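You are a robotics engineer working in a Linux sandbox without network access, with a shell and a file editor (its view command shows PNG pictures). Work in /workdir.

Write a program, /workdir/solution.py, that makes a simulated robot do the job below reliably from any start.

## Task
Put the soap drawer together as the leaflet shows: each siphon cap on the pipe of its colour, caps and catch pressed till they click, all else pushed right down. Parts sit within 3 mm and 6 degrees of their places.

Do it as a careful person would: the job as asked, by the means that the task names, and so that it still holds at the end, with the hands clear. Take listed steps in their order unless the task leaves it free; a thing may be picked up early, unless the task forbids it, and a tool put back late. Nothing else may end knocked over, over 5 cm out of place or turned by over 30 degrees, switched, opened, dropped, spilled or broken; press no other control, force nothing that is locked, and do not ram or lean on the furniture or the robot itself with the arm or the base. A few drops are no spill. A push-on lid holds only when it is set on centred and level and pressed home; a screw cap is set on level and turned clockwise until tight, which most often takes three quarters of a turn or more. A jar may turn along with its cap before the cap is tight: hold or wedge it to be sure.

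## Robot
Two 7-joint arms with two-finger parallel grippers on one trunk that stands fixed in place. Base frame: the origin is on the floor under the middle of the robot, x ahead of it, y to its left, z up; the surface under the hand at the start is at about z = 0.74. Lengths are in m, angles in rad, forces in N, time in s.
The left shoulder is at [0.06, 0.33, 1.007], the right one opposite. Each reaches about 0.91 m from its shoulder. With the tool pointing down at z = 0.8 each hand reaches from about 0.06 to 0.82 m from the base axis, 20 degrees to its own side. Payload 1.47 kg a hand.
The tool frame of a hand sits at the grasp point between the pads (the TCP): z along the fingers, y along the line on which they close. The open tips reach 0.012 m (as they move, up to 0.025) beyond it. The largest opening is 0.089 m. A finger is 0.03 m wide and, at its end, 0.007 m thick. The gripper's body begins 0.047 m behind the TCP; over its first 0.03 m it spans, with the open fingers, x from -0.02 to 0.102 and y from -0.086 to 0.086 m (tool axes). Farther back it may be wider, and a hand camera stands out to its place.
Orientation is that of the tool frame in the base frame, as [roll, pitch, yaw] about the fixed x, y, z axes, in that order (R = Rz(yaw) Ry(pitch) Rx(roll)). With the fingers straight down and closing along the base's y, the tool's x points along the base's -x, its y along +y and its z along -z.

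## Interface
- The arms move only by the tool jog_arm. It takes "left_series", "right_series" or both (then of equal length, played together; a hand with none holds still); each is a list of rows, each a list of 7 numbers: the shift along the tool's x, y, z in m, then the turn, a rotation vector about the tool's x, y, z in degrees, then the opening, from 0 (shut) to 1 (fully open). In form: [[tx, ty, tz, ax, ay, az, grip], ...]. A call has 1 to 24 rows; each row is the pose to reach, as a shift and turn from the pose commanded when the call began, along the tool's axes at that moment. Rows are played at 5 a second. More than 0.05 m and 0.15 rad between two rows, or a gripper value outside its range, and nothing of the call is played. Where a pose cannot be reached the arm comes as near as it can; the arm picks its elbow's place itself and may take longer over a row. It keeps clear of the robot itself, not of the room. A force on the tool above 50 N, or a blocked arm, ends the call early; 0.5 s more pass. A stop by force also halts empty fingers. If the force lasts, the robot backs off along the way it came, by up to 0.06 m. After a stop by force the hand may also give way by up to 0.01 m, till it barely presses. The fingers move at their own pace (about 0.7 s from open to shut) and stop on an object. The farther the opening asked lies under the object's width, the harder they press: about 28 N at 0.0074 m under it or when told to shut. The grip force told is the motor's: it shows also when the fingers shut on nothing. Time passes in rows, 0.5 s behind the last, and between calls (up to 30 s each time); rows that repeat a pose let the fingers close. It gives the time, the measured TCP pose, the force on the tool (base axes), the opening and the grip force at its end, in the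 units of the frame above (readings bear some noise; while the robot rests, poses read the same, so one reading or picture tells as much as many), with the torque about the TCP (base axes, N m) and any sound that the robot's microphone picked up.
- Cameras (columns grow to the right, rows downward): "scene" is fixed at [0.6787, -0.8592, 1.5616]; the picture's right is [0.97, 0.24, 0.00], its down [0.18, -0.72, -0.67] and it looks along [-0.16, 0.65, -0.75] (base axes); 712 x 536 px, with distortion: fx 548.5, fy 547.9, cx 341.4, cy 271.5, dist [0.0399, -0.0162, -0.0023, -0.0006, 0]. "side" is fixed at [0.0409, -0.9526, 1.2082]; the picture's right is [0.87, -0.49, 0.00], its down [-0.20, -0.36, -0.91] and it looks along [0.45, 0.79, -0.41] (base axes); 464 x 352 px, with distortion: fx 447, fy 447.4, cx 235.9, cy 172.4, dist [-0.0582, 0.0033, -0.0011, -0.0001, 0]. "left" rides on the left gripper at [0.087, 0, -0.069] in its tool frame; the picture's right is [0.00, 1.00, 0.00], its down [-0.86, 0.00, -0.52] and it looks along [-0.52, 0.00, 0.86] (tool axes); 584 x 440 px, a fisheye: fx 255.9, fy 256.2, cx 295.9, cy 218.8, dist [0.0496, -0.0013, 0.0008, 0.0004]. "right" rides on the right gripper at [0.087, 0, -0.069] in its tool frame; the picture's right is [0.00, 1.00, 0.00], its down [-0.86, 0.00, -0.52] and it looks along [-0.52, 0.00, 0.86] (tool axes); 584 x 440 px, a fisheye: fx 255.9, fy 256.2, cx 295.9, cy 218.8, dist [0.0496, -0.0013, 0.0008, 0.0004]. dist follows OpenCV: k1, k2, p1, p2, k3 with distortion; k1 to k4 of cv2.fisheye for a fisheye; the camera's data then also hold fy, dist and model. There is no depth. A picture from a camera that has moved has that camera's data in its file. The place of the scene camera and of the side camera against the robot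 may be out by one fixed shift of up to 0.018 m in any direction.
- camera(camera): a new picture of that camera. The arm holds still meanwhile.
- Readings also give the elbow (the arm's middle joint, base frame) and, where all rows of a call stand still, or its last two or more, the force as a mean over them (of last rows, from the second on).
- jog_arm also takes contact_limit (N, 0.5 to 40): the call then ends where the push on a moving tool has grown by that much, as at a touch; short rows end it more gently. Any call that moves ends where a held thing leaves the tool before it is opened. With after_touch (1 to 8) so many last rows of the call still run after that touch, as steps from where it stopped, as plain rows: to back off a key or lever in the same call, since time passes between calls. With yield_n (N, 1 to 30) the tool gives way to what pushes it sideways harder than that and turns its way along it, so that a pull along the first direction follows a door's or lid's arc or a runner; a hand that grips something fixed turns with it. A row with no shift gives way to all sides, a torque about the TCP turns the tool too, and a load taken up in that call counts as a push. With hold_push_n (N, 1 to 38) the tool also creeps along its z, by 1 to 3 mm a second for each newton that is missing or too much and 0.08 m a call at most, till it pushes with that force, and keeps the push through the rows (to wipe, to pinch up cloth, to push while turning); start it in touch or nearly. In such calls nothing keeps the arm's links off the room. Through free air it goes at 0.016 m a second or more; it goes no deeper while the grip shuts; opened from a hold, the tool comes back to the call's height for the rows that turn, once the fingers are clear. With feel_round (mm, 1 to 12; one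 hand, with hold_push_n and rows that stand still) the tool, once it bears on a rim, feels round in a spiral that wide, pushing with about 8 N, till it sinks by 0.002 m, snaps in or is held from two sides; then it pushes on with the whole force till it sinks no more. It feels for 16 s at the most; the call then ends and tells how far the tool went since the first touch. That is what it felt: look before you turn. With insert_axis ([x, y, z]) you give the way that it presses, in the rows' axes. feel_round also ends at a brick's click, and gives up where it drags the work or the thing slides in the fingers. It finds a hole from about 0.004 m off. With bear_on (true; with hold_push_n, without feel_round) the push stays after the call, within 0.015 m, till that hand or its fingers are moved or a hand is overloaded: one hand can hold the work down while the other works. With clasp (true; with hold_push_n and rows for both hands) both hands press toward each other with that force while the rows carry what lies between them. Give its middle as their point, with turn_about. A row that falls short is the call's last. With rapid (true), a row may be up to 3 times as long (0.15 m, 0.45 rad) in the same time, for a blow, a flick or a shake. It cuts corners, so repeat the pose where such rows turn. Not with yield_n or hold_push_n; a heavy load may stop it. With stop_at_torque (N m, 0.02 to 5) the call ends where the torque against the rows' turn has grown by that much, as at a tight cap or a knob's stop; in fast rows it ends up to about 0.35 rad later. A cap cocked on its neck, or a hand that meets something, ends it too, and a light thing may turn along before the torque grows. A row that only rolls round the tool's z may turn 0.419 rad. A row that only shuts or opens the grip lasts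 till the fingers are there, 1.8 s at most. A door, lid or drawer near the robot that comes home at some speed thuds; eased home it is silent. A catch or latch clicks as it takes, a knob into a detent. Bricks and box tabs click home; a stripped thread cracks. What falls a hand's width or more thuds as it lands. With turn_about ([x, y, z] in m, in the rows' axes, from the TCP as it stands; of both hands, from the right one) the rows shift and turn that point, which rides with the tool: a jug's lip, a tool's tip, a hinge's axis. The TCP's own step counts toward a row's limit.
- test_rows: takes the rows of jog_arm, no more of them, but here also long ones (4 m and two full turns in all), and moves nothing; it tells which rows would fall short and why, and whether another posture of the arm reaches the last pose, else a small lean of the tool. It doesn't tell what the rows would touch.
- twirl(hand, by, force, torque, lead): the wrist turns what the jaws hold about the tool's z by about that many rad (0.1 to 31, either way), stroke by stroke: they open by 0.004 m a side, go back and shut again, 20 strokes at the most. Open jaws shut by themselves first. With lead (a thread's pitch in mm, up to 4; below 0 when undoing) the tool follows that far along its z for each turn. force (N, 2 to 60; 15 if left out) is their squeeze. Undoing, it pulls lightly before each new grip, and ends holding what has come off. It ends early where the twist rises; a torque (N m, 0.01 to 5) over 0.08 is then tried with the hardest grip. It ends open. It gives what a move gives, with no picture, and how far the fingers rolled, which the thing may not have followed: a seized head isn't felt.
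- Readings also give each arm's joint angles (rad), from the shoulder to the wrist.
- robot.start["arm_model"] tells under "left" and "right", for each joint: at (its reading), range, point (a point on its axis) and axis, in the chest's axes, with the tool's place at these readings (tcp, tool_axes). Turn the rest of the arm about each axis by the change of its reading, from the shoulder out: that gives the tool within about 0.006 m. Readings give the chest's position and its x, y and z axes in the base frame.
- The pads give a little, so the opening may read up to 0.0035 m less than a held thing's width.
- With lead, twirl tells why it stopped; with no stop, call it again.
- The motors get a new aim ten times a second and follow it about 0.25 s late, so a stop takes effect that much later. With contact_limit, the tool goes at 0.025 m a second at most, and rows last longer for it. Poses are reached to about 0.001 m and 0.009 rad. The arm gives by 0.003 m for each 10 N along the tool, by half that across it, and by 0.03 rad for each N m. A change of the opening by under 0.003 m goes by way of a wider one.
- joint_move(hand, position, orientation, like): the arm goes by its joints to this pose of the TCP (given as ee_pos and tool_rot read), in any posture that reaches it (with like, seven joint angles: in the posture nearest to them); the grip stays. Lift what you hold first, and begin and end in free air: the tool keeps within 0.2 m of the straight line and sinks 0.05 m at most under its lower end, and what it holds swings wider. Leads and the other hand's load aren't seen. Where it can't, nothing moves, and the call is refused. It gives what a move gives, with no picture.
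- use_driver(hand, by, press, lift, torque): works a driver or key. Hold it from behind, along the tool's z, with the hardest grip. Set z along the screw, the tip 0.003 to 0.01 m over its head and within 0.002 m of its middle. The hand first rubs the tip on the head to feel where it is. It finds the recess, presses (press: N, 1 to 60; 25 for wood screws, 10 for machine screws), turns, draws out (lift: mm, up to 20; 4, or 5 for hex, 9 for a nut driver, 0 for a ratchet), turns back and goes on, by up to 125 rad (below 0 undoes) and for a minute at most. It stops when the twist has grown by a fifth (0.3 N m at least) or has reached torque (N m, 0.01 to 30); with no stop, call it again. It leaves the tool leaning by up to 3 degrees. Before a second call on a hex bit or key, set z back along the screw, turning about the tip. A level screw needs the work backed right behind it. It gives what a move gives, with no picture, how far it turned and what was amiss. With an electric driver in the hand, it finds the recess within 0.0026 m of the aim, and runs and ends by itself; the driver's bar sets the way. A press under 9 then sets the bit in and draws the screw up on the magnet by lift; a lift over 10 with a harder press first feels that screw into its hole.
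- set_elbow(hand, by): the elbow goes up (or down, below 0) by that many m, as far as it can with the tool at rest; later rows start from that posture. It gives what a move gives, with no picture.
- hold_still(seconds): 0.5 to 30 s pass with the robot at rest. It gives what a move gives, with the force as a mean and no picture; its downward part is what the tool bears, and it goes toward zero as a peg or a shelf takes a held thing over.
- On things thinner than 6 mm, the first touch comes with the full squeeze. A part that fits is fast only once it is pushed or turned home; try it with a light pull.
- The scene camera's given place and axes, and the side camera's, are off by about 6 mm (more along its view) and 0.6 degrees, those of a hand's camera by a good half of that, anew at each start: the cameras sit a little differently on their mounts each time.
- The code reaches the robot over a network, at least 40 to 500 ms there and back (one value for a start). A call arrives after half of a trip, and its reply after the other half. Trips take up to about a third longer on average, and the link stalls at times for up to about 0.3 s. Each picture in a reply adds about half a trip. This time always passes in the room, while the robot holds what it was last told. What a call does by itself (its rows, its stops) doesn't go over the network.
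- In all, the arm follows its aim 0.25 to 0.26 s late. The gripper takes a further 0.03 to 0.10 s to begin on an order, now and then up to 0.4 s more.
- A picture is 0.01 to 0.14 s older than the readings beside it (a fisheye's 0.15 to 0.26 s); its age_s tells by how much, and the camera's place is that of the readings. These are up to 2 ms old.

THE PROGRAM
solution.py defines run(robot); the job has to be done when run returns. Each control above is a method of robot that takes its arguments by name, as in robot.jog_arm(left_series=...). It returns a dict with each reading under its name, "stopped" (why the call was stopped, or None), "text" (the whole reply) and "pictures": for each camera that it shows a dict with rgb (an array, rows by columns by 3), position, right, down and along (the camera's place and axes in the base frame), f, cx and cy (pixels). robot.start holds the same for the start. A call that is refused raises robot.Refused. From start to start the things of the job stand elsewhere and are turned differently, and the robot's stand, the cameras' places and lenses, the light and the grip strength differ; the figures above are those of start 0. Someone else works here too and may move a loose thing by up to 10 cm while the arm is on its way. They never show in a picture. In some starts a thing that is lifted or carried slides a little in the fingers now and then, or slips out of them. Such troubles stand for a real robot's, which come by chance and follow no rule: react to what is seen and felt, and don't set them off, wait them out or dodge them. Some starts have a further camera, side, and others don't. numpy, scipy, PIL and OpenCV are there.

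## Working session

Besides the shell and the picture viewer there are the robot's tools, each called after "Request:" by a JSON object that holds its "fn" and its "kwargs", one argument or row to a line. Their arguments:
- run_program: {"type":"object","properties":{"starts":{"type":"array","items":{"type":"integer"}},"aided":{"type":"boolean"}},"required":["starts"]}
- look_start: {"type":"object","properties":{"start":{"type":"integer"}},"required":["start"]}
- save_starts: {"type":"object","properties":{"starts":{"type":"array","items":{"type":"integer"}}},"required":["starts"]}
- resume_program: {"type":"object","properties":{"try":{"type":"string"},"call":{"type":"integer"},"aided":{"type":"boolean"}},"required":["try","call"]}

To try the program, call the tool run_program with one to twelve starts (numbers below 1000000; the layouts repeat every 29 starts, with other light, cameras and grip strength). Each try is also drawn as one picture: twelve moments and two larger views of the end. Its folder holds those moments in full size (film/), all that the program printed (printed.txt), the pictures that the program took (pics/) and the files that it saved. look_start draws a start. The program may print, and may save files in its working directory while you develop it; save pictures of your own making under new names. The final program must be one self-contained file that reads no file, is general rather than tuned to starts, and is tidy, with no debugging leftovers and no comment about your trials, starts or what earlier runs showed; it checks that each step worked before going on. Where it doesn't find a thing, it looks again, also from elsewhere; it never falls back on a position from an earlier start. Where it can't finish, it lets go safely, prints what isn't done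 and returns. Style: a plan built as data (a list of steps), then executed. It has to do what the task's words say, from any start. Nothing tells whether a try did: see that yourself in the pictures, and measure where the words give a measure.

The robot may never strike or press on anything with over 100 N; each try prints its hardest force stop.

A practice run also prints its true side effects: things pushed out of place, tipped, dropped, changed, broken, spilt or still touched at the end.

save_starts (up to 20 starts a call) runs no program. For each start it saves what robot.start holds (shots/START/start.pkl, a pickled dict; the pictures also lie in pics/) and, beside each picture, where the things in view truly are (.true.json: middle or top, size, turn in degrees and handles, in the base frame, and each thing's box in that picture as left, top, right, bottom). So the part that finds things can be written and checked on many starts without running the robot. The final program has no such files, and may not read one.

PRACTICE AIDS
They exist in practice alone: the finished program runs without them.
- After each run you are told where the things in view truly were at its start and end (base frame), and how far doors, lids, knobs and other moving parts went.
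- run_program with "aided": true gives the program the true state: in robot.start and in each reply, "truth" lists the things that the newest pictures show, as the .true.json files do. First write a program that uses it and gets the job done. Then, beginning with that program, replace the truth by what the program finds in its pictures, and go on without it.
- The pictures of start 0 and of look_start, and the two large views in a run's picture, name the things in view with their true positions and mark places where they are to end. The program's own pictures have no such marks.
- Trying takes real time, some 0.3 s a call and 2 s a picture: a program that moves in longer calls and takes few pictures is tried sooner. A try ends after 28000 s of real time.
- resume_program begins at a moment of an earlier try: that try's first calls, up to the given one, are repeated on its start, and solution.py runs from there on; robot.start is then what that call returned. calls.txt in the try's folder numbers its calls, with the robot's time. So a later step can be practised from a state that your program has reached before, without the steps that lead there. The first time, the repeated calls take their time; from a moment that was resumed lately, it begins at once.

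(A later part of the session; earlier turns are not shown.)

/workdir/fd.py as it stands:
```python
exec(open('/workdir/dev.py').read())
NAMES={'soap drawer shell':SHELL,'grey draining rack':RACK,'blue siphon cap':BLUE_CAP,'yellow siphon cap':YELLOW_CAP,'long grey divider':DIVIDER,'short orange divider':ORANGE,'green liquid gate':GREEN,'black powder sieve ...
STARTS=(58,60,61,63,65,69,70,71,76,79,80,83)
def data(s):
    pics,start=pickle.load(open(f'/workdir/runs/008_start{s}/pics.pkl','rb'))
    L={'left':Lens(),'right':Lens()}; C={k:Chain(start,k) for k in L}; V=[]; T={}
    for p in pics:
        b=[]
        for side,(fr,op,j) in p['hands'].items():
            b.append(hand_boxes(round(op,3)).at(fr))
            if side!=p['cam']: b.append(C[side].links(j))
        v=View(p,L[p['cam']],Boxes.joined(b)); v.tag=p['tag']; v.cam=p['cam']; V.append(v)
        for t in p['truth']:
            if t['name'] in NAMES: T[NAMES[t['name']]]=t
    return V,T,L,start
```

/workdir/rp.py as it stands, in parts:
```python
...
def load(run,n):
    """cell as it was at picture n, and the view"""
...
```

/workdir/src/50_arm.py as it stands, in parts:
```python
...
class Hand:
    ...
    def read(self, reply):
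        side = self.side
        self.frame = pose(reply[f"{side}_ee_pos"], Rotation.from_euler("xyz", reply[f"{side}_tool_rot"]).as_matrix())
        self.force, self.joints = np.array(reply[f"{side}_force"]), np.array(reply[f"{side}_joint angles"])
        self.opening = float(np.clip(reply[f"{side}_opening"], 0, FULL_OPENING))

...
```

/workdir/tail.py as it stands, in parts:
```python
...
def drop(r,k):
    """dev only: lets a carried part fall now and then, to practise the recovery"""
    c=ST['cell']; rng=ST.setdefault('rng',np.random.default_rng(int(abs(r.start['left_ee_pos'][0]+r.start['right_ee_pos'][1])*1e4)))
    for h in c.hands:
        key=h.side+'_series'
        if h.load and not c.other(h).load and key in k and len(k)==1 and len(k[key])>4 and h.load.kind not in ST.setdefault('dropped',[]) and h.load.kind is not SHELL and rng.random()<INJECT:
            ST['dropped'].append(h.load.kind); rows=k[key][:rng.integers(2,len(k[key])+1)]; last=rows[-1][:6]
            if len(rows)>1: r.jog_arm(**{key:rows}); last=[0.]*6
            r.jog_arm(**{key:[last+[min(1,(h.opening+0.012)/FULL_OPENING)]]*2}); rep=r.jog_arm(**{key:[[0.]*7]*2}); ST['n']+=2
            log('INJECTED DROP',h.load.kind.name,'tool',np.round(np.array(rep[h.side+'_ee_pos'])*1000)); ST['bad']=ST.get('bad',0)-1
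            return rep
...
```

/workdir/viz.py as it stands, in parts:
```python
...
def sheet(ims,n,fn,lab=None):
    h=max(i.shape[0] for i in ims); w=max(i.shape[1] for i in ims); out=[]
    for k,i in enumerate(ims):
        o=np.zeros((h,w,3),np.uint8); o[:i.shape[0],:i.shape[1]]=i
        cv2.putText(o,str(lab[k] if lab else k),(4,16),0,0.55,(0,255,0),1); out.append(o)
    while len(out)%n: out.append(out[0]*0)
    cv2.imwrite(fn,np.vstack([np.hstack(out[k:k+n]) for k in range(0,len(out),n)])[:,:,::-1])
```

```bash
cd /workdir; for d in runs/023_*; do echo "== $d"; grep -E "PRINT|INJECT|ABORT|Traceback|FAILED" $d/log.txt | grep -v "slipped out" | sed 's/PRINT [a-z ]*: //; s/INJECTED DROP/DROP/; s/  */ /g' | cut -c1-80 | awk '{$2=""; printf "%s |", $0}'; echo; done
```

```text
== runs/023_start203
181  DROP long grey divider tool [489. -65. 858.] |251  DROP green gate tool [560. 6. 870.] |310  the fingers did not get hold of the green gate |334  the fingers did not get hold of the green gate |427  DROP black sieve tool [ 752. -380. 810.] |491  DROP purple cup tool [ 589. -254. 870.] |539  the teal cover is no longer where it was seen |647  DROP white front panel tool [ 433. -381. 930.] |735  the white front panel has moved |759  the fingers did not get hold of the white front panel |787  the fingers did not get hold of the white front panel |809  the fingers did not get hold of the white front panel |832  the white front panel has moved |851  the white front panel has moved |851  ABORT STEP white front panel |853  PRINT The drawer is put together. |
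== runs/023_start205
76  DROP blue cap tool [ 591. -138. 802.] |291  DROP orange divider tool [566. 292. 829.] |354  DROP green gate tool [568. -29. 870.] |385  DROP black sieve tool [ 764. -139. 821.] |461  DROP purple cup tool [ 515. -131. 812.] |614  DROP red catch tool [709. 253. 869.] |735  PRINT The drawer is put together. |
== runs/023_start208
111  DROP yellow cap tool [ 555. -227. 823.] |179  DROP long grey divider tool [ 609. 79. 1021.] |270  DROP orange divider tool [426. 160. 900.] |476  DROP green gate tool [472. 271. 823.] |587  DROP purple cup tool [ 819. -263. 818.] |671  DROP teal cover tool [ 465. -317. 806.] |736  DROP red catch tool [ 624. 60. 1109.] |840  DROP white front panel tool [ 556. -165. 843.] |892  PRINT The drawer is put together. |
== runs/023_start209
180  DROP long grey divider tool [554. 44. 997.] |282  DROP orange divider tool [400. 340. 846.] |458  DROP purple cup tool [ 520. -187. 812.] |569  DROP red catch tool [536. 233. 870.] |638  DROP white front panel tool [330. -29. 836.] |692  PRINT The drawer is put together. |
== runs/023_start211
77  DROP blue cap tool [ 431. -105. 814.] |304  DROP green gate tool [592. 240. 822.] |374  DROP black sieve tool [ 786. -358. 822.] |490  DROP teal cover tool [ 534. -375. 822.] |599  DROP white front panel tool [ 432. -108. 902.] |653  PRINT The drawer is put together. |
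== runs/023_start219
68  the blue cap is no longer where it was seen |95  DROP blue cap tool [ 432. -117. 823.] |160  DROP yellow cap tool [ 601. -178. 806.] |243  DROP long grey divider tool [490. 66. 916.] |308  the fingers did not get hold of the long grey divider |322  no hand can get hold of the long grey divider |380  the long grey divider was not found |431  no hand can get hold of the long grey divider |490  the long grey divider was not found |569  the fingers did not get hold of the long grey divider |569  ABORT STEP long grey divider |602  no hand can get hold of the orange divider |611  no hand can get hold of the orange divider |620  no hand can get hold of the orange divider |629  no hand can get hold of the orange divider |638  no hand can get hold of the orange divider |638  ABORT STEP orange divider |658  DROP green gate tool [550. 293. 873.] |683  the fingers did not get hold of the green gate |707  the fingers did not get hold of the green gate |867  the purple cup would not go in |901  DROP purple cup tool [527. 45. 843.] |955  the purple cup would not go in |1012  the purple cup would not go in |1068  the purple cup would not go in |1128  the purple cup would not go in |1128  ABORT STEP purple cup |1137  PRINT Not done: purple cup, teal cover, red catch, white front panel |
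== runs/023_start221
72  DROP blue cap tool [ 537. -173. 806.] |169  DROP yellow cap tool [ 701. -161. 814.] |321  DROP green gate tool [622. 253. 840.] |502  DROP black sieve tool [ 743. -261. 802.] |535  the black sieve has moved |597  the black sieve has moved |630  the fingers did not get hold of the black sieve |646  no hand can get hold of the black sieve |671  the fingers did not get hold of the black sieve |671  ABORT STEP black sieve |857  PRINT The drawer is put together. |
== runs/023_start222
76  DROP blue cap tool [435. -9. 870.] |267  DROP orange divider tool [460. 269. 823.] |331  DROP green gate tool [536. 256. 869.] |353  the fingers did not get hold of the green gate |437  DROP black sieve tool [ 681. -230. 826.] |505  DROP purple cup tool [693. -66. 820.] |575  DROP teal cover tool [ 473. -290. 870.] |651  DROP red catch tool [ 599. -45. 1050.] |839  DROP white front panel tool [493. 129. 841.] |1347  ==== FAILED white front panel |1351  PRINT The drawer is put together. |
```

```bash
cd /workdir && awk '$1>=822 && $1<=960' runs/023_start222/log.txt | grep -v -E "refit shell|opening" | cut -c1-175 | head -75
```

```text
 829  1363    refit white front panel l148,l149,l150 0.70  d [-0.2  0.3  0.2] 0.7deg err [ 1. -1. -0.]
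 829  1363   => seen True off [-0.7  0.2  5.9] r[-0.5  1.4 -0.1] [0.48 5.9  1.48]
 829  1363   seize white front panel [l w12 o28 t1 c0.02] True
 832  1368    refit white front panel l151 0.61  d [ 0.3  0.  -1.1] 0.7deg err [ 0. -1. -2.]
 832  1368    refit white front panel l151,l148,l149,l150 0.69  d [ 0.  -0.   0.1] 0.0deg err [ 1. -1. -1.]
 835  1372    feel 5.0 True left [ 0.4  0.9 -1.2] F [-0.6  0.1 -0.5]
 839  1374   INJECTED DROP white front panel tool [493. 129. 841.]
 840  1378   PRINT white front panel: the white front panel slipped out of the fingers
 840  1378   regroup
 841  1379    locate shell
 844  1383   inspect white front panel
 853  1398    refit white front panel l153,l154,l155 0.71  d [ 0.1 -0.4  0.3] 0.5deg err [-0. -2. -0.]
 853  1398   => seen True off [-0.7  0.3  5.7] r[-0.3  1.5  0. ] [0.48 5.71 1.49]
 853  1398   seize white front panel [l w12 o28 t1 c0.02] True
 856  1402    refit white front panel l156 0.57  d [ 0.2 -0.1 -0.9] 0.6deg err [-0. -2. -2.]
 856  1402    refit white front panel l156,l153,l154,l155 0.69  d [-0.  -0.2  0.4] 0.1deg err [-0. -2. -0.]
 861  1408    feel 5.0 True left [-0.   0.2  0.2] F [-0.2  0.8  0. ]
 863  1410   insert white front panel [l w12 o26 t0 c0.00]
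 869  1416    gauge l157,r158 0.61 [0.61, 0.61, 0.61, 0.62] 0.62 [ 0.1  0.2 -0.1] r[ 0.1  0.1 -0.1] err [-0. -1.  0.]
 870  1418    feel 5.0 True left [0.3 0.5 0.8] F [-0.2  0.3 -1.7] z55.7
 877  1424    feel 5.0 False left [ 0.7  0.  53.8] F [ 0.8 -0.4  1.2] z52.2
 878  1431    ~ jog_arm stopped in row 2 (left hand): it sank and bears again, or is held from two sides; the commanded pose is now the measured {'the left tool went since the
 878  1431    push 10.0 {'feel_round': 3} F [-0.2 -0.1  0.2] tool [496.  132.6 826.9] z7.4
 879  1433    push 10.0  F [-2.5  2.2  9.6] tool [496.6 132.1 827.2] z7.7
 880  1435    push 15.0  F [-3.   1.3 14.1] tool [497.3 132.  826.7] z7.2
 881  1436    push 1.0  F [ 1.3 -0.9  0.7] tool [496.1 132.2 827.1] z7.5
 883  1440   clicked False
 883  1440   inspect white front panel
 894  1456    refit white front panel l159,l160,l161 0.75  d [ 0.6 -0.7 -0.2] 1.6deg err [ 0. -2.  0.]
 894  1456   => seen True off [-0.7  0.5  6.4] r[-0.9  1.4 -0.1] [1.01 6.39 1.61]
 894  1456   press white front panel
 899  1464    feel 5.0 False left [-0.   0.4 12.2] F [-0.1 -0.2  0.7]
 900  1466    push 10.0  F [-3.3  3.   9.6] tool [472.6 129.9 839.8]
 901  1468    push 15.0  F [-3.7  2.8 15.6] tool [473.  129.7 839.7]
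 902  1470    push 1.0  F [ 0.2 -0.3  0.8] tool [472.5 130.8 839.8]
 903  1471   inspect white front panel
 912  1488    refit white front panel l162,l163,l164 0.72  d [ 0.  -0.3  0.3] 0.3deg err [ 0. -1.  0.]
 912  1488   => seen True off [-0.7 -0.2  6.3] r[-0.6  1.4 -0. ] [0.21 6.31 1.52]
 912  1488   seize white front panel [l w12 o28 t2 c0.02] True
 915  1492    refit white front panel l165 0.61  d [ 0.7  0.2 -0.9] 0.4deg err [ 1. -1. -1.]
 915  1492    refit white front panel l165,l162,l163,l164 0.70  d [ 0.2 -0.   0.3] 0.1deg err [ 0. -1.  0.]
 917  1496    feel 5.0 True left [ 0.2 -0.3  1.4] F [-0.6  0.7 -0.1]
 920  1500   insert white front panel [l w12 o26 t0 c0.00]
 926  1504    gauge l166,r167 0.69 [0.69, 0.7, 0.7, 0.7] 0.7 [-0.4  1.1 -0.1] r[0.4 0.1 0.3] err [ 0. -0.  0.]
 928  1508    feel 5.0 True left [ 0.5  1.2 -0.8] F [-0.1  0.3 -0.8] z54.3
 933  1517    feel 5.0 False left [ 1.3 -0.1  9.6] F [-0.3 -0.4  0. ] z8.0
 934  1518    push 10.0  F [-1.6  0.9  9.4] tool [499.6 132.3 826.5] z7.8
 935  1520    push 15.0  F [-3.   1.5 14.6] tool [500.  132.  826.4] z7.7
 936  1522    push 1.0  F [ 0.8 -0.3  1.1] tool [499.  132.3 826.6] z7.9
 938  1525   clicked False
 938  1525   inspect white front panel
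 949  1541    refit white front panel l168,l169,l170 0.69  d [ 0.8 -1.1 -1. ] 1.5deg err [-0. -2. -0.]
 949  1541   => seen True off [-0.7  0.7  6.1] r[-0.4  1.4  0.1] [0.97 6.11 1.5 ]
 949  1541   press white front panel
 955  1550    feel 5.0 False left [-0.5 -0.1 11.7] F [-0.7 -0.1  0.2]
 956  1552    push 10.0  F [-3.6  2.   9.5] tool [475.  128.3 839.5]
 957  1554    push 15.0  F [-3.7  2.3 15.5] tool [475.7 127.9 839.2]
 958  1555    push 1.0  F [0.1 0.  0.9] tool [474.  128.2 839.4]
 959  1557   inspect white front panel
```

```bash
cd /workdir && awk '$1>=735 && $1<=830' runs/023_start222/log.txt | grep -v -E "refit shell|opening" | cut -c1-175 | head -44; cat > q13.py <<'E'
exec(open('/workdir/rp.py').read())
import sys
run=sys.argv[1]; ns=list(map(int,sys.argv[2:])); ims=[]
for n in ns:
    c,v=load(run,n); ims.append((v.rgb*255).astype(np.uint8))
sheet(ims,3,'v/a.png',ns)
E
python q13.py 023_start222 148 149 150 157 158 159
```

```text
 740  1226    gauge r136,l137 0.45 [0.45, 0.46, 0.46, 0.47, 0.08, 0.18] 0.5 [ 0.1  0.8 -0.7] r[-0.1 -0.1  0.1] err [-0.  0.  0.]
 742  1231    feel 5.0 True left [-1.1  0.2  0.2] F [ 0.4 -0.8  0.4] z43.4
 748  1239    ~ jog_arm stopped in row 11 (right hand): the force on the tool changed by as much as was asked; the commanded pose now lies on th {'heard': 'snap'}
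 748  1239    feel 5.0 False left [0.2 0.  3.4] F [ 0.1 -0.7 -0.3] z25.7
 749  1240    push 10.0  F [-2.1 -1.4  9.9] tool [ 465.3 -133.7  794.9] z25.5
 750  1242    push 1.0  F [-0.6  0.5 -0.2] tool [ 464.  -134.1  795.5] z25.8
 752  1246   clicked True
 752  1246   inspect red catch
 760  1257    refit red catch r138,r139 0.48  d [-0.6 -0.3 -0.2] 0.7deg err [-1. -0.  0.]
 760  1257   => seen True off [0.9 0.5 1.9] r[-0.2  0.4 -0.8] [1.15 1.88 0.89]
 760  1257  ==== DONE red catch
 760  1257  carry_out
 760  1257   locate white front panel
 763  1261    refit white front panel r140 0.59  d [-1.9  1.5 -0.1] 0.6deg err [-1.  1. -0.]
 767  1268    refit white front panel r140,r141 0.74  d [ 0.5 -1.3 -0. ] 0.1deg err [-0. -0. -0.]
 767  1268    search white front panel ('0.64', '[ 633.2 -148.6  740.2] r[   0.   -0. -178.]') [0.633, -0.149, 0.774]
 767  1268    refit white front panel r140,r141 0.73  d [-0.4  0.5 -0.3] 0.1deg err [-0. -1. -0.]
 767  1268   seize white front panel [r w12 o28 t0 c0.02] True
 770  1276    refit white front panel r142 0.62  d [ 0.2 -0.2  0. ] 0.2deg err [-0. -1. -0.]
 770  1276    refit white front panel r142,r140,r141 0.71  d [ 0.2 -0.2 -0. ] 0.1deg err [-0. -1. -0.]
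 774  1280    feel 5.0 True left [1.  0.4 0.2] F [1.  0.1 0.2]
 780  1287   insert white front panel [r w12 o26 t0 c0.00]
 786  1294    gauge r143,l144 0.70 [0.7, 0.7, 0.7, 0.7] 0.7 [ 0.3  0.6 -0. ] r[ 0.1 -0.1  0. ] err [ 0. -0.  0.]
 788  1298    feel 5.0 True left [1.3 0.2 1.1] F [ 0.6 -0.7 -0.9] z56.0
 795  1304    feel 5.0 False left [ 0.5  0.3 54.5] F [ 0.   0.8 -0.1] z52.8
 796  1309    ~ jog_arm stopped in row 2 (right hand): it sank and bears again, or is held from two sides; the commanded pose is now the measure {'the right tool went since th
 796  1309    push 10.0 {'feel_round': 3} F [-0.3 -1.  -0.7] tool [491.7 131.  827.2] z8.5
 797  1311    push 10.0  F [-3.  -2.6 10.1] tool [492.7 132.4 827.1] z8.3
 798  1313    push 15.0  F [-2.3 -3.5 14.2] tool [492.9 133.  827.1] z8.3
 799  1314    push 1.0  F [ 0.4  0.  -0.1] tool [491.8 131.6 827.2] z8.5
 801  1318   clicked False
 801  1318   inspect white front panel
 812  1333    refit white front panel l145,l146,l147 0.71  d [ 0.9 -1.8 -1.8] 1.4deg err [-0. -2. -0.]
 812  1333   => seen True off [-0.8  1.4  5.9] r[0.1 1.4 0.1] [1.3  5.9  1.41]
 812  1333   press white front panel
 816  1341    feel 5.0 False left [-0.3  0.4 11.7] F [-1.2  0.   1.6]
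 817  1342    push 10.0  F [-3.3  0.4  8.9] tool [468.4 127.7 839.3]
 818  1344    push 15.0  F [-6.4  1.6 15.7] tool [468.9 127.5 839.2]
 819  1346    push 1.0  F [-1.   0.4  0.6] tool [467.1 128.6 839.2]
 820  1348   inspect white front panel
 829  1363    refit white front panel l148,l149,l150 0.70  d [-0.2  0.3  0.2] 0.7deg err [ 1. -1. -0.]
 829  1363   => seen True off [-0.7  0.2  5.9] r[-0.5  1.4 -0.1] [0.48 5.9  1.48]
 829  1363   seize white front panel [l w12 o28 t1 c0.02] True
```

View /workdir/v/a.png

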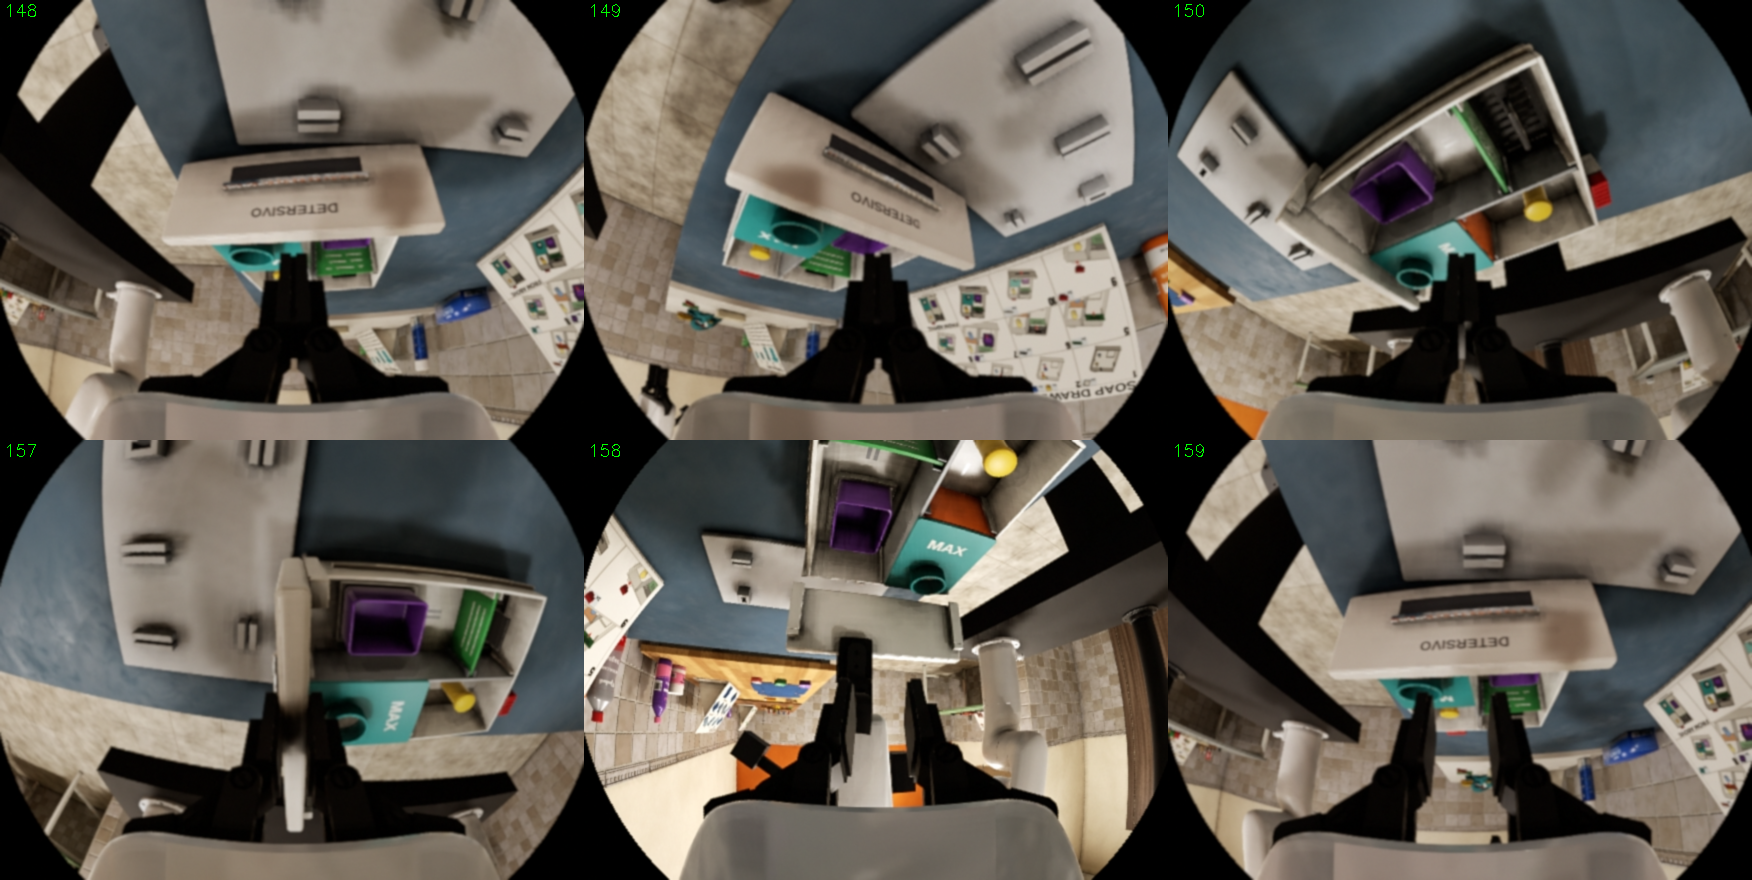

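```bash
cd /workdir && wc -l src/* && cat src/95_plan* && cat src/80_grasp*
```

```text
    17 src/00_head.py
   251 src/10_geom.py
   127 src/20_forms.py
   294 src/30_fit.py
   278 src/40_find.py
   197 src/50_arm.py
   217 src/60_cell.py
   204 src/70_look.py
   240 src/80_grasp.py
   173 src/90_act.py
   163 src/95_plan.py
  2161 total

# ---------------------------------------------------------------- the plan

@dataclass
class Step:
    """A part, its place in the shell's frame, how far above that it first meets its guides, and whether it clicks."""
    kind: Kind
    place: np.ndarray
    entry: float
    clicks: bool = False

    @property
    def lever(self):
        return np.linalg.norm(self.kind.shape.corners[:, :2], axis=1).max().clip(0.03, 0.06)


def at(x, y, z, degrees=0):
    return standing(x / 1000, y / 1000, z / 1000, np.radians(degrees))


PLAN = [
    Step(BLUE_CAP, at(41, -28, 12), entry=0.022, clicks=True),
    Step(YELLOW_CAP, at(41, 60, 12), entry=0.022, clicks=True),
    Step(DIVIDER, at(5, 0, 4), entry=0.048),
    Step(ORANGE, at(40.75, 0, 4, 90), entry=0.048),
    Step(GREEN, at(-35.75, 45.3, 4, 90), entry=0.048),
    Step(SIEVE, at(-35.75, 73.2, 4), entry=0.048),
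    Step(CUP, at(-36, -40, 4.5), entry=0.0065),
    Step(COVER, at(40.75, -51, 40), entry=0.012),
    Step(CATCH, at(41, 113.6, 24), entry=0.016, clicks=True),
    Step(PANEL, at(0, -112, 0.5), entry=0.0515),
]


def steady_rests(kind):
    """The ways of resting in which a thing can be left on the table."""
    return rests_of(kind, 1.5)[0 if kind.stands else 1:]


def best_way(cell, step, picks):
    """The plainest way on for a part: its name, the pick that it begins with, and the stand that it leads to."""
    kind, goal = step.kind, cell.at[SHELL] @ step.place
    direct = best_carry(cell, kind, picks, goal)
    ways = (("carry", lambda: direct and (kind.stands or direct[1].cost < 1.0) and direct),
            ("put down", lambda: kind.stands and best_stopover(cell, kind, picks, rests_of(kind)[:1], goal)),
            ("hand over", lambda: best_handover(cell, kind, picks, goal)),
            ("carry", lambda: direct),
            ("put down", lambda: best_stopover(cell, kind, picks, steady_rests(kind))))
    return next(((name, *pair) for name, way in ways if (pair := way())), (None, None, None))


def holding(hand):
    return [Stand(hand, hand.load.grasp, hand.held(), hand.opening)]


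def fetch(cell, steps, views):
    """Picks a part up; where it or its place is hard to reach, it or the shell is slid nearer first."""
    step, kind = steps[0], steps[0].kind
    picks = picks_of(cell, kind, cell.at[kind])
    pair = best_carry(cell, kind, picks, cell.at[SHELL] @ step.place)
    if not pair or pair[1].cost > 0.6:
        if move := (ease(cell, step, cell.at[SHELL]) < 0 or step is steps[-1]) and shell_slide(cell, steps):
            return slide(cell, SHELL, *move)
        if move := (not picks or picks[0].cost > 1.2 and not kind.stands) and nearer_slide(cell, kind, picks):
            return slide(cell, kind, *move)
    if pick := best_way(cell, step, picks)[1]:
        return take(cell, kind, pick, views)
    rough = all_stands(cell, kind, cell.at[kind], rough_grasps_of(kind, cell.at[kind]), (0.012, 0.006, 0.003))
    if not rough:
        raise Trouble(f"no hand can get hold of the {kind.name}")
    return take(cell, kind, rough[0], views, squarely=False)


def set_aside(cell, hand):
    """Sets a held thing down on free table: steadily if that can be, else as it hangs from the fingers."""
    kind, tool = hand.load.kind, pose(rotation=DOWN)
    hanging = pose(Z * (TABLE + 0.002 - outfit(hand).at(tool).lowest())) @ tool @ inverse(hand.load.grasp.frame)
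    pair = best_stopover(cell, kind, holding(hand), steady_rests(kind)) or best_stopover(cell, kind, holding(hand), [hanging])
    if pair is None:
        raise Trouble(f"there is no room to set the {kind.name} down")
    put_down(cell, pair[1])


def deliver(cell, step, hand):
    """Takes a held part on toward its place; true if it clicked in."""
    way, _, stand = (None,) * 3 if hand.load.doubtful else best_way(cell, step, holding(hand))
    if way == "carry":
        return insert(cell, step, stand)
    if way == "hand over":
        hand_over(cell, hand, stand)
    elif way == "put down":
        put_down(cell, stand)
    else:
        set_aside(cell, hand)
    return False


def regroup(cell):
    """After a trouble: takes empty hands up out of the work, and makes sure of the shell."""
    for hand in cell.hands:
        if not hand.load and hand.boxes().lowest() < SAFE_HEIGHT:
            lift(hand, SAFE_HEIGHT + 0.005 - hand.boxes().lowest())
    locate(cell, SHELL)


def is_over_place(cell, step):
    if step.kind not in cell.at:
        return False
    aside, above, angle = misplacement(cell, step)
    return aside < 0.004 and above < step.entry - 0.003 and angle < 0.15


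def carry_out(cell, steps):
    """Works at the first of the steps until it is seen, heard or felt to be done; false if that does not come about."""
    step, home, presses, troubled = steps[0], False, 0, False
    cell.watched.clear()
    for _ in range(30):
        try:
            if troubled:
                regroup(cell)
                troubled = False
            if hand := cell.holder(step.kind):
                home, presses = deliver(cell, step, hand), 0
                continue
            views = is_over_place(cell, step) and inspect(cell, step) or locate(cell, step.kind)
            placed = is_over_place(cell, step)
            if home or placed and misplacement(cell, step)[1] < 0.0018 and (presses or not step.clicks):
                cell.fitted.append(step.kind)
                return True
            if placed and presses < 1 + step.clicks:
                presses += 1
                home = press(cell, step)
            else:
                fetch(cell, steps, views)
        except Trouble as trouble:
            print(f"{step.kind.name}: {trouble}")
            troubled = True
    return False


def stand_clear(cell):
    """Puts down whatever is still held, and takes both hands away."""
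    for hand in cell.hands:
        with contextlib.suppress(Trouble):
            if hand.load:
                set_aside(cell, hand)
        with contextlib.suppress(Trouble):
            park(cell, hand)


def run(robot):
    cell, left = Cell(robot), list(PLAN)
    for _ in range(3):
        try:
            take_stock(cell)
        except Trouble as trouble:
            print(trouble)
            continue
        while left and carry_out(cell, left):
            left.pop(0)
        break
    stand_clear(cell)
    print("Not done: " + ", ".join(step.kind.name for step in left) if left else "The drawer is put together.")

# ---------------------------------------------------------------- choosing grasps

BACK_OFF = 0.045
TILTS = np.radians([0, 12, -12, 24, -24, 36, -36, 48, -48])
PICK_SPARES, RELEASE_SPARES = (0.016, 0.009, 0.005), (0.014, 0.007, 0.004)


@dataclass
class Stand:
    """A hand at a thing: its grasp, the thing's frame, how wide the fingers may open there, and the cost."""
    hand: Hand
    grasp: Grasp
    thing: np.ndarray
    opening: float
    cost: float = 0.0

    @property
    def tool(self):
        return self.thing @ self.grasp.frame


@functools.lru_cache(None)
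def grasps_of(kind, pressing=False):
    """Every grasp that a thing's pinches allow, or every way to press on it."""
    grasps = []
    for rank, pinch in enumerate(pinch for pinch in kind.pinches if (pinch.width == 0) == pressing):
        width, across = pinch.width / 1000, np.eye(3)[pinch.axis]
        ways = [side * axis for axis in np.delete(np.eye(3), pinch.axis, 0) for side in (1, -1)]
        for (k, point), (j, depth), way, tilt in itertools.product(
                enumerate(pinch.points), enumerate(pinch.depths), ways, TILTS):
            aside = np.cross(across, way)
            along = way * np.cos(tilt) + aside * np.sin(tilt)
            tip = (point + way * (depth - 15 * abs(np.sin(tilt))) + aside * 10 * np.sin(2 * tilt)) / 1000
            grasps += [Grasp(pose(tip - along * tip_reach(width), np.c_[np.cross(closing, along), closing, along]),
                             width, 0.25 * rank ** 2 + 0.02 * k + 0.12 * j) for closing in (across, -across)]
    return grasps


@functools.lru_cache(None)
def skewed_grasps_of(kind):
    """Grasps that come at a thing's faces askew; they do for sliding it, as it turns to fit the fingers."""
    return [Grasp(about @ standing(0, 0, 0, skew) @ inverse(about) @ grasp.frame, grasp.width, grasp.cost + abs(skew))
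            for grasp in grasps_of(kind) if grasp.frame[2, 2] < -0.5 and abs(grasp.frame[2, 1]) < 0.1
            for about in [pose(carry(grasp.frame, 0.015 * Z))] for skew in (-0.7, -0.45, -0.2, 0.2, 0.45, 0.7)]


def rough_grasps_of(kind, frame):
    """Grasps from above on whatever of a thing comes between the pads; they do for getting it out of a corner."""
    points, grasps = carry(frame, np.r_[kind.shape.points, kind.shape.filling]), []
    for heading, lean, aside, depth in itertools.product(
            np.arange(24) * np.pi / 12, (0, 0.2, -0.2), (0, 0.008, -0.008, 0.014, -0.014), (0.02, 0.012, 0.006)):
        rotation = turn(heading * Z) @ turn(lean * Y) @ DOWN
        local = points @ rotation
        along = local[:, 0].mean() + aside
        beside = local[np.abs(local[:, 0] - along) < 0.015]
        if len(beside) > 20:
            tip = min(beside[:, 2].min() + depth, beside[:, 2].max() - 0.001)
            pinched = beside[beside[:, 2] <= tip, 1]
            if len(pinched) > 20 and 0.002 < (width := np.ptp(pinched)) < FULL_OPENING - 0.005:
                middle = (pinched.min() + pinched.max()) / 2
                tool = pose(rotation @ (along, middle, tip - tip_reach(width)), rotation)
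                grasps.append(Grasp(inverse(frame) @ tool, width, 20 * abs(aside) + 10 * width - 20 * depth))
    return grasps


def drawing_back(tool, opening):
    """The room that a hand takes on its way to a frame or from it."""
    return Boxes.joined([hand_boxes(round(opening, 3)).at(backed(tool, share * BACK_OFF))
                         for share in np.linspace(0, 1, 4)])


def lifting(tool, opening):
    return Boxes.joined([hand_boxes(round(opening, 3)).at(shifted(tool, rise * Z)) for rise in (0, 0.02, 0.04)])


@functools.lru_cache(None)
def goes_round(kind, grasp, opening):
    """Whether the hand gets into a grasp without meeting the thing itself."""
    return drawing_back(grasp.frame, opening).clearance(kind.shape.boxes, 0.0) > -0.0008


def crampedness(boxes, obstacles):
    """What it costs that a hand has little room beside it; below it, little is enough."""
    wide = room(boxes, obstacles, 0.004)
    if wide < -0.0005 or boxes.lowest() < TABLE + 0.0008:
        return np.inf
    beside = wide if wide >= 0.004 else max(wide, room(boxes.at(pose(0.003 * Z)), obstacles, 0.004))
    return 0.6 * (ramp(beside, 0.004, 0) + ramp(wide, 0.0012, -0.0005))


def stands(cell, hand, kind, frame, grasps, spares):
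    """For each grasp that it can, the best way for a hand to take or leave a thing in a frame."""
    frames, obstacles, found = np.array(kind.alike(frame)), cell.things(kind), []
    tools = frames @ np.reshape([grasp.frame for grasp in grasps], (-1, 1, 4, 4))
    tilt = np.arccos(np.clip(-tools[..., 2, 2], -1, 1))
    slack = np.minimum(hand.chain.slack(tools), hand.chain.slack(pose(0.05 * Z) @ tools))
    likely = (tilt < 1.0) & (slack > 0)
    joints, fine = hand.chain.solve(tools[likely])
    costs = 2 * tilt ** 2 + 0.2 * ramp(slack, 0.03, 0)
    costs[likely] += np.where(fine, 0.2 * ramp(np.abs(joints[:, 6]), 2.0, 2.85), np.inf)
    costs[~likely] = np.inf
    for grasp, row, bounds in zip(grasps, tools, costs):
        best = Stand(hand, grasp, frame, 0.0, np.inf)
        for k, (rank, spare) in itertools.product(np.argsort(bounds), enumerate(spares)):
            cost, opening = bounds[k] + grasp.cost + 0.06 * rank ** 2, min(FULL_OPENING, grasp.width + spare)
            if cost < best.cost and goes_round(kind, grasp, opening):
                cost += crampedness(Boxes.joined([drawing_back(row[k], opening), lifting(row[k], grasp.width)]), obstacles)
                if cost < best.cost:
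                    best = Stand(hand, grasp, frames[k], opening, cost)
        found += [best] * bool(best.cost < np.inf)
    return sorted(found, key=lambda stand: stand.cost)


def all_stands(cell, kind, frame, grasps, spares):
    return sorted((stand for hand in cell.hands for stand in stands(cell, hand, kind, frame, grasps, spares)),
                  key=lambda stand: stand.cost)


def picks_of(cell, kind, frame):
    return all_stands(cell, kind, frame, grasps_of(kind), PICK_SPARES)


def best_carry(cell, kind, picks, frame):
    """The best of the picks from which the same hand can leave the thing in the frame, with that stand."""
    pairs = []
    for hand in cell.hands:
        own = {pick.grasp: pick for pick in picks if pick.hand is hand}
        pairs += [(own[place.grasp], place) for place in stands(cell, hand, kind, frame, list(own), RELEASE_SPARES)]
    return min(pairs, key=lambda pair: pair[0].cost + pair[1].cost, default=None)


def free_frames(cell, kind, rests):
    """Frames in which a thing could rest on free table, first where both hands reach best."""
    radius = np.linalg.norm(kind.shape.corners - kind.shape.middle, axis=1).max()
    spots, obstacles = cell.ground.grid[::6, ::6].reshape(-1, 3), cell.things(kind)
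    spots = sorted(spots[cell.ground.margin(spots) > radius + 0.02],
                   key=lambda spot: max(np.linalg.norm(hand.chain.shoulder - spot) for hand in cell.hands))
    for spot, rest, heading in itertools.product(spots, rests, np.arange(0, 2 * np.pi / min(kind.fold, 2), np.pi / 4)):
        frame = standing(*spot[:2], 0, heading) @ rest
        if spot[0] > 0.36 and kind.shape.boxes.at(frame).clearance(obstacles) > 0.028:
            yield frame


def best_stopover(cell, kind, picks, rests, goal=None):
    """A pick and a place on the table for a thing; if a goal is given, one from which it can be carried there."""
    pairs = (best_carry(cell, kind, picks, frame) for frame in itertools.islice(free_frames(cell, kind, rests), 60))
    for pick, place in itertools.islice(filter(None, pairs), 8):
        if goal is None or best_carry(cell, kind, picks_of(cell, kind, place.thing), goal):
            return pick, place
    return None


def meeting(giver, taker):
    """A frame above the table in which both hands can have their grasps on a thing, or None."""
    one, other = giver.grasp.frame, taker.grasp.frame
    if not -0.6 < one[:3, 2] @ other[:3, 2] < 0.75 or drawing_back(one, giver.grasp.width + 0.012).clearance(
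            drawing_back(other, taker.grasp.width + PICK_SPARES[0]), 0.008) < 0.007:
        return None
    across, up, outward = unit(other[:3, 2] - one[:3, 2]), -unit(other[:3, 2] + one[:3, 2]), giver.hand.outward
    level = np.c_[np.cross(outward, Z), outward, Z] @ np.c_[np.cross(across, up), across, up].T
    frames = np.array([pose((ahead, 0, TABLE + 0.2), turn(heading * Z) @ level) @ pose(-(one + other)[:3, 3] / 2)
                       for heading in (0, 0.35, -0.35, 0.7, -0.7) for ahead in (0.5, 0.44, 0.56)])
    postures = [stand.hand.chain.solve(frames @ stand.grasp.frame) for stand in (giver, taker)]
    for frame, giving, gives, taking, takes in zip(frames, *postures[0], *postures[1]):
        if gives and takes and giver.hand.chain.links(giving).clearance(taker.hand.chain.links(taking)) > 0.02:
            return frame
    return None


def best_handover(cell, kind, picks, goal):
    """The stands of a hand that can pick a thing and of the other, which can take it from there to the goal."""
    places = [Stand(place.hand, Grasp(same @ place.grasp.frame, place.grasp.width), goal, 0.0, place.cost)
              for place in all_stands(cell, kind, goal, grasps_of(kind), RELEASE_SPARES)[:150]
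              for same in kind.alike(np.eye(4))[::max(1, kind.fold // 4)]]
    pairs = [(pick, place) for pick in picks[:150] for place in places if pick.hand is not place.hand]
    for pick, place in sorted(pairs, key=lambda pair: pair[0].cost + pair[1].cost):
        frame = meeting(pick, place)
        if frame is not None:
            return pick, Stand(place.hand, place.grasp, frame, min(FULL_OPENING, place.grasp.width + PICK_SPARES[0]))
    return None


def ease(cell, step, shell):
    """How easily the hand that is to bring a part reaches its place, were the shell in that frame."""
    spot = pose(carry(shell, step.place[:3, 3] * [1, 1, 0]) + 0.11 * Z, DOWN)
    near = nearest_hands(cell, cell.at.get(step.kind, shell)[:3, 3])
    return min(hand.chain.slack(spot) for hand in near[:2 if step.kind is DIVIDER else 1])


def first_slide(cell, kind, picks, frames):
    """The first of the frames to which one of the picks can slide a thing over free table, with that pick."""
    start, boxes = cell.at[kind], kind.shape.boxes
    obstacles = cell.things(kind, *(cell.contents() if kind is SHELL else ()))
    tight = min(0.008, boxes.at(start).clearance(obstacles) - 0.001)
    for frame in frames:
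        path = np.array(glide(start, frame, 0.015))
        if cell.ground.margin(carry(frame, boxes.middle)).min() < 0.02 or any(
                boxes.at(passed).clearance(obstacles) < tight for passed in path):
            continue
        for pick in picks[:40]:
            tools, chain = path @ inverse(start) @ pick.tool, pick.hand.chain
            if chain.slack(tools).min() > 0 and all(room(drawing_back(tool, pick.opening), obstacles) > 0.002
                                                    for tool in tools) and chain.solve(tools)[1].all():
                return pick, tools[-1]
    return None


def shifts_of(frame):
    return [shifted(frame, (x, y, 0)) for x in np.arange(-0.24, 0.07, 0.015) for y in np.arange(-0.18, 0.19, 0.015)]


def shell_slide(cell, steps):
    """A slide of the shell to where the steps left are easier and the last part has room; or None."""
    shell, last = cell.at[SHELL], steps[-1]
    whole = Boxes.joined([SHELL.shape.boxes, last.kind.shape.boxes.at(last.place)])
    obstacles = cell.things(SHELL, *cell.contents(), last.kind)

    def worth(frame):
        eases = np.minimum([ease(cell, step, frame) for step in steps], 0.03)
        cramped = ramp(whole.at(frame).clearance(obstacles), 0.008, 0.002)
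        return (eases[0] + eases.min() + eases.mean()) / 3 - 0.05 * gap(frame, shell)[0] - 0.05 * cramped

    needed = worth(shell) + 0.012
    frames = sorted((frame for frame in shifts_of(shell) if worth(frame) > needed), key=worth, reverse=True)
    return frames and first_slide(cell, SHELL, picks_of(cell, SHELL, shell), frames)


def nearer_slide(cell, kind, picks):
    """A slide that brings a far thing within easy reach, or nearer to it; or None."""
    start = cell.at[kind]

    def worth(frame):
        spot = pose(carry(frame, kind.shape.middle) + 0.02 * Z, DOWN)
        return min(0.02, max(hand.chain.slack(spot) for hand in cell.hands)) - 0.1 * gap(frame, start)[0]

    needed = worth(start) + 0.02
    frames = sorted((frame for frame in shifts_of(start) if worth(frame) > needed), key=worth, reverse=True)
    return frames and first_slide(cell, kind, picks or all_stands(
        cell, kind, start, skewed_grasps_of(kind), (0.016, 0.028, 0.04)), frames)
```

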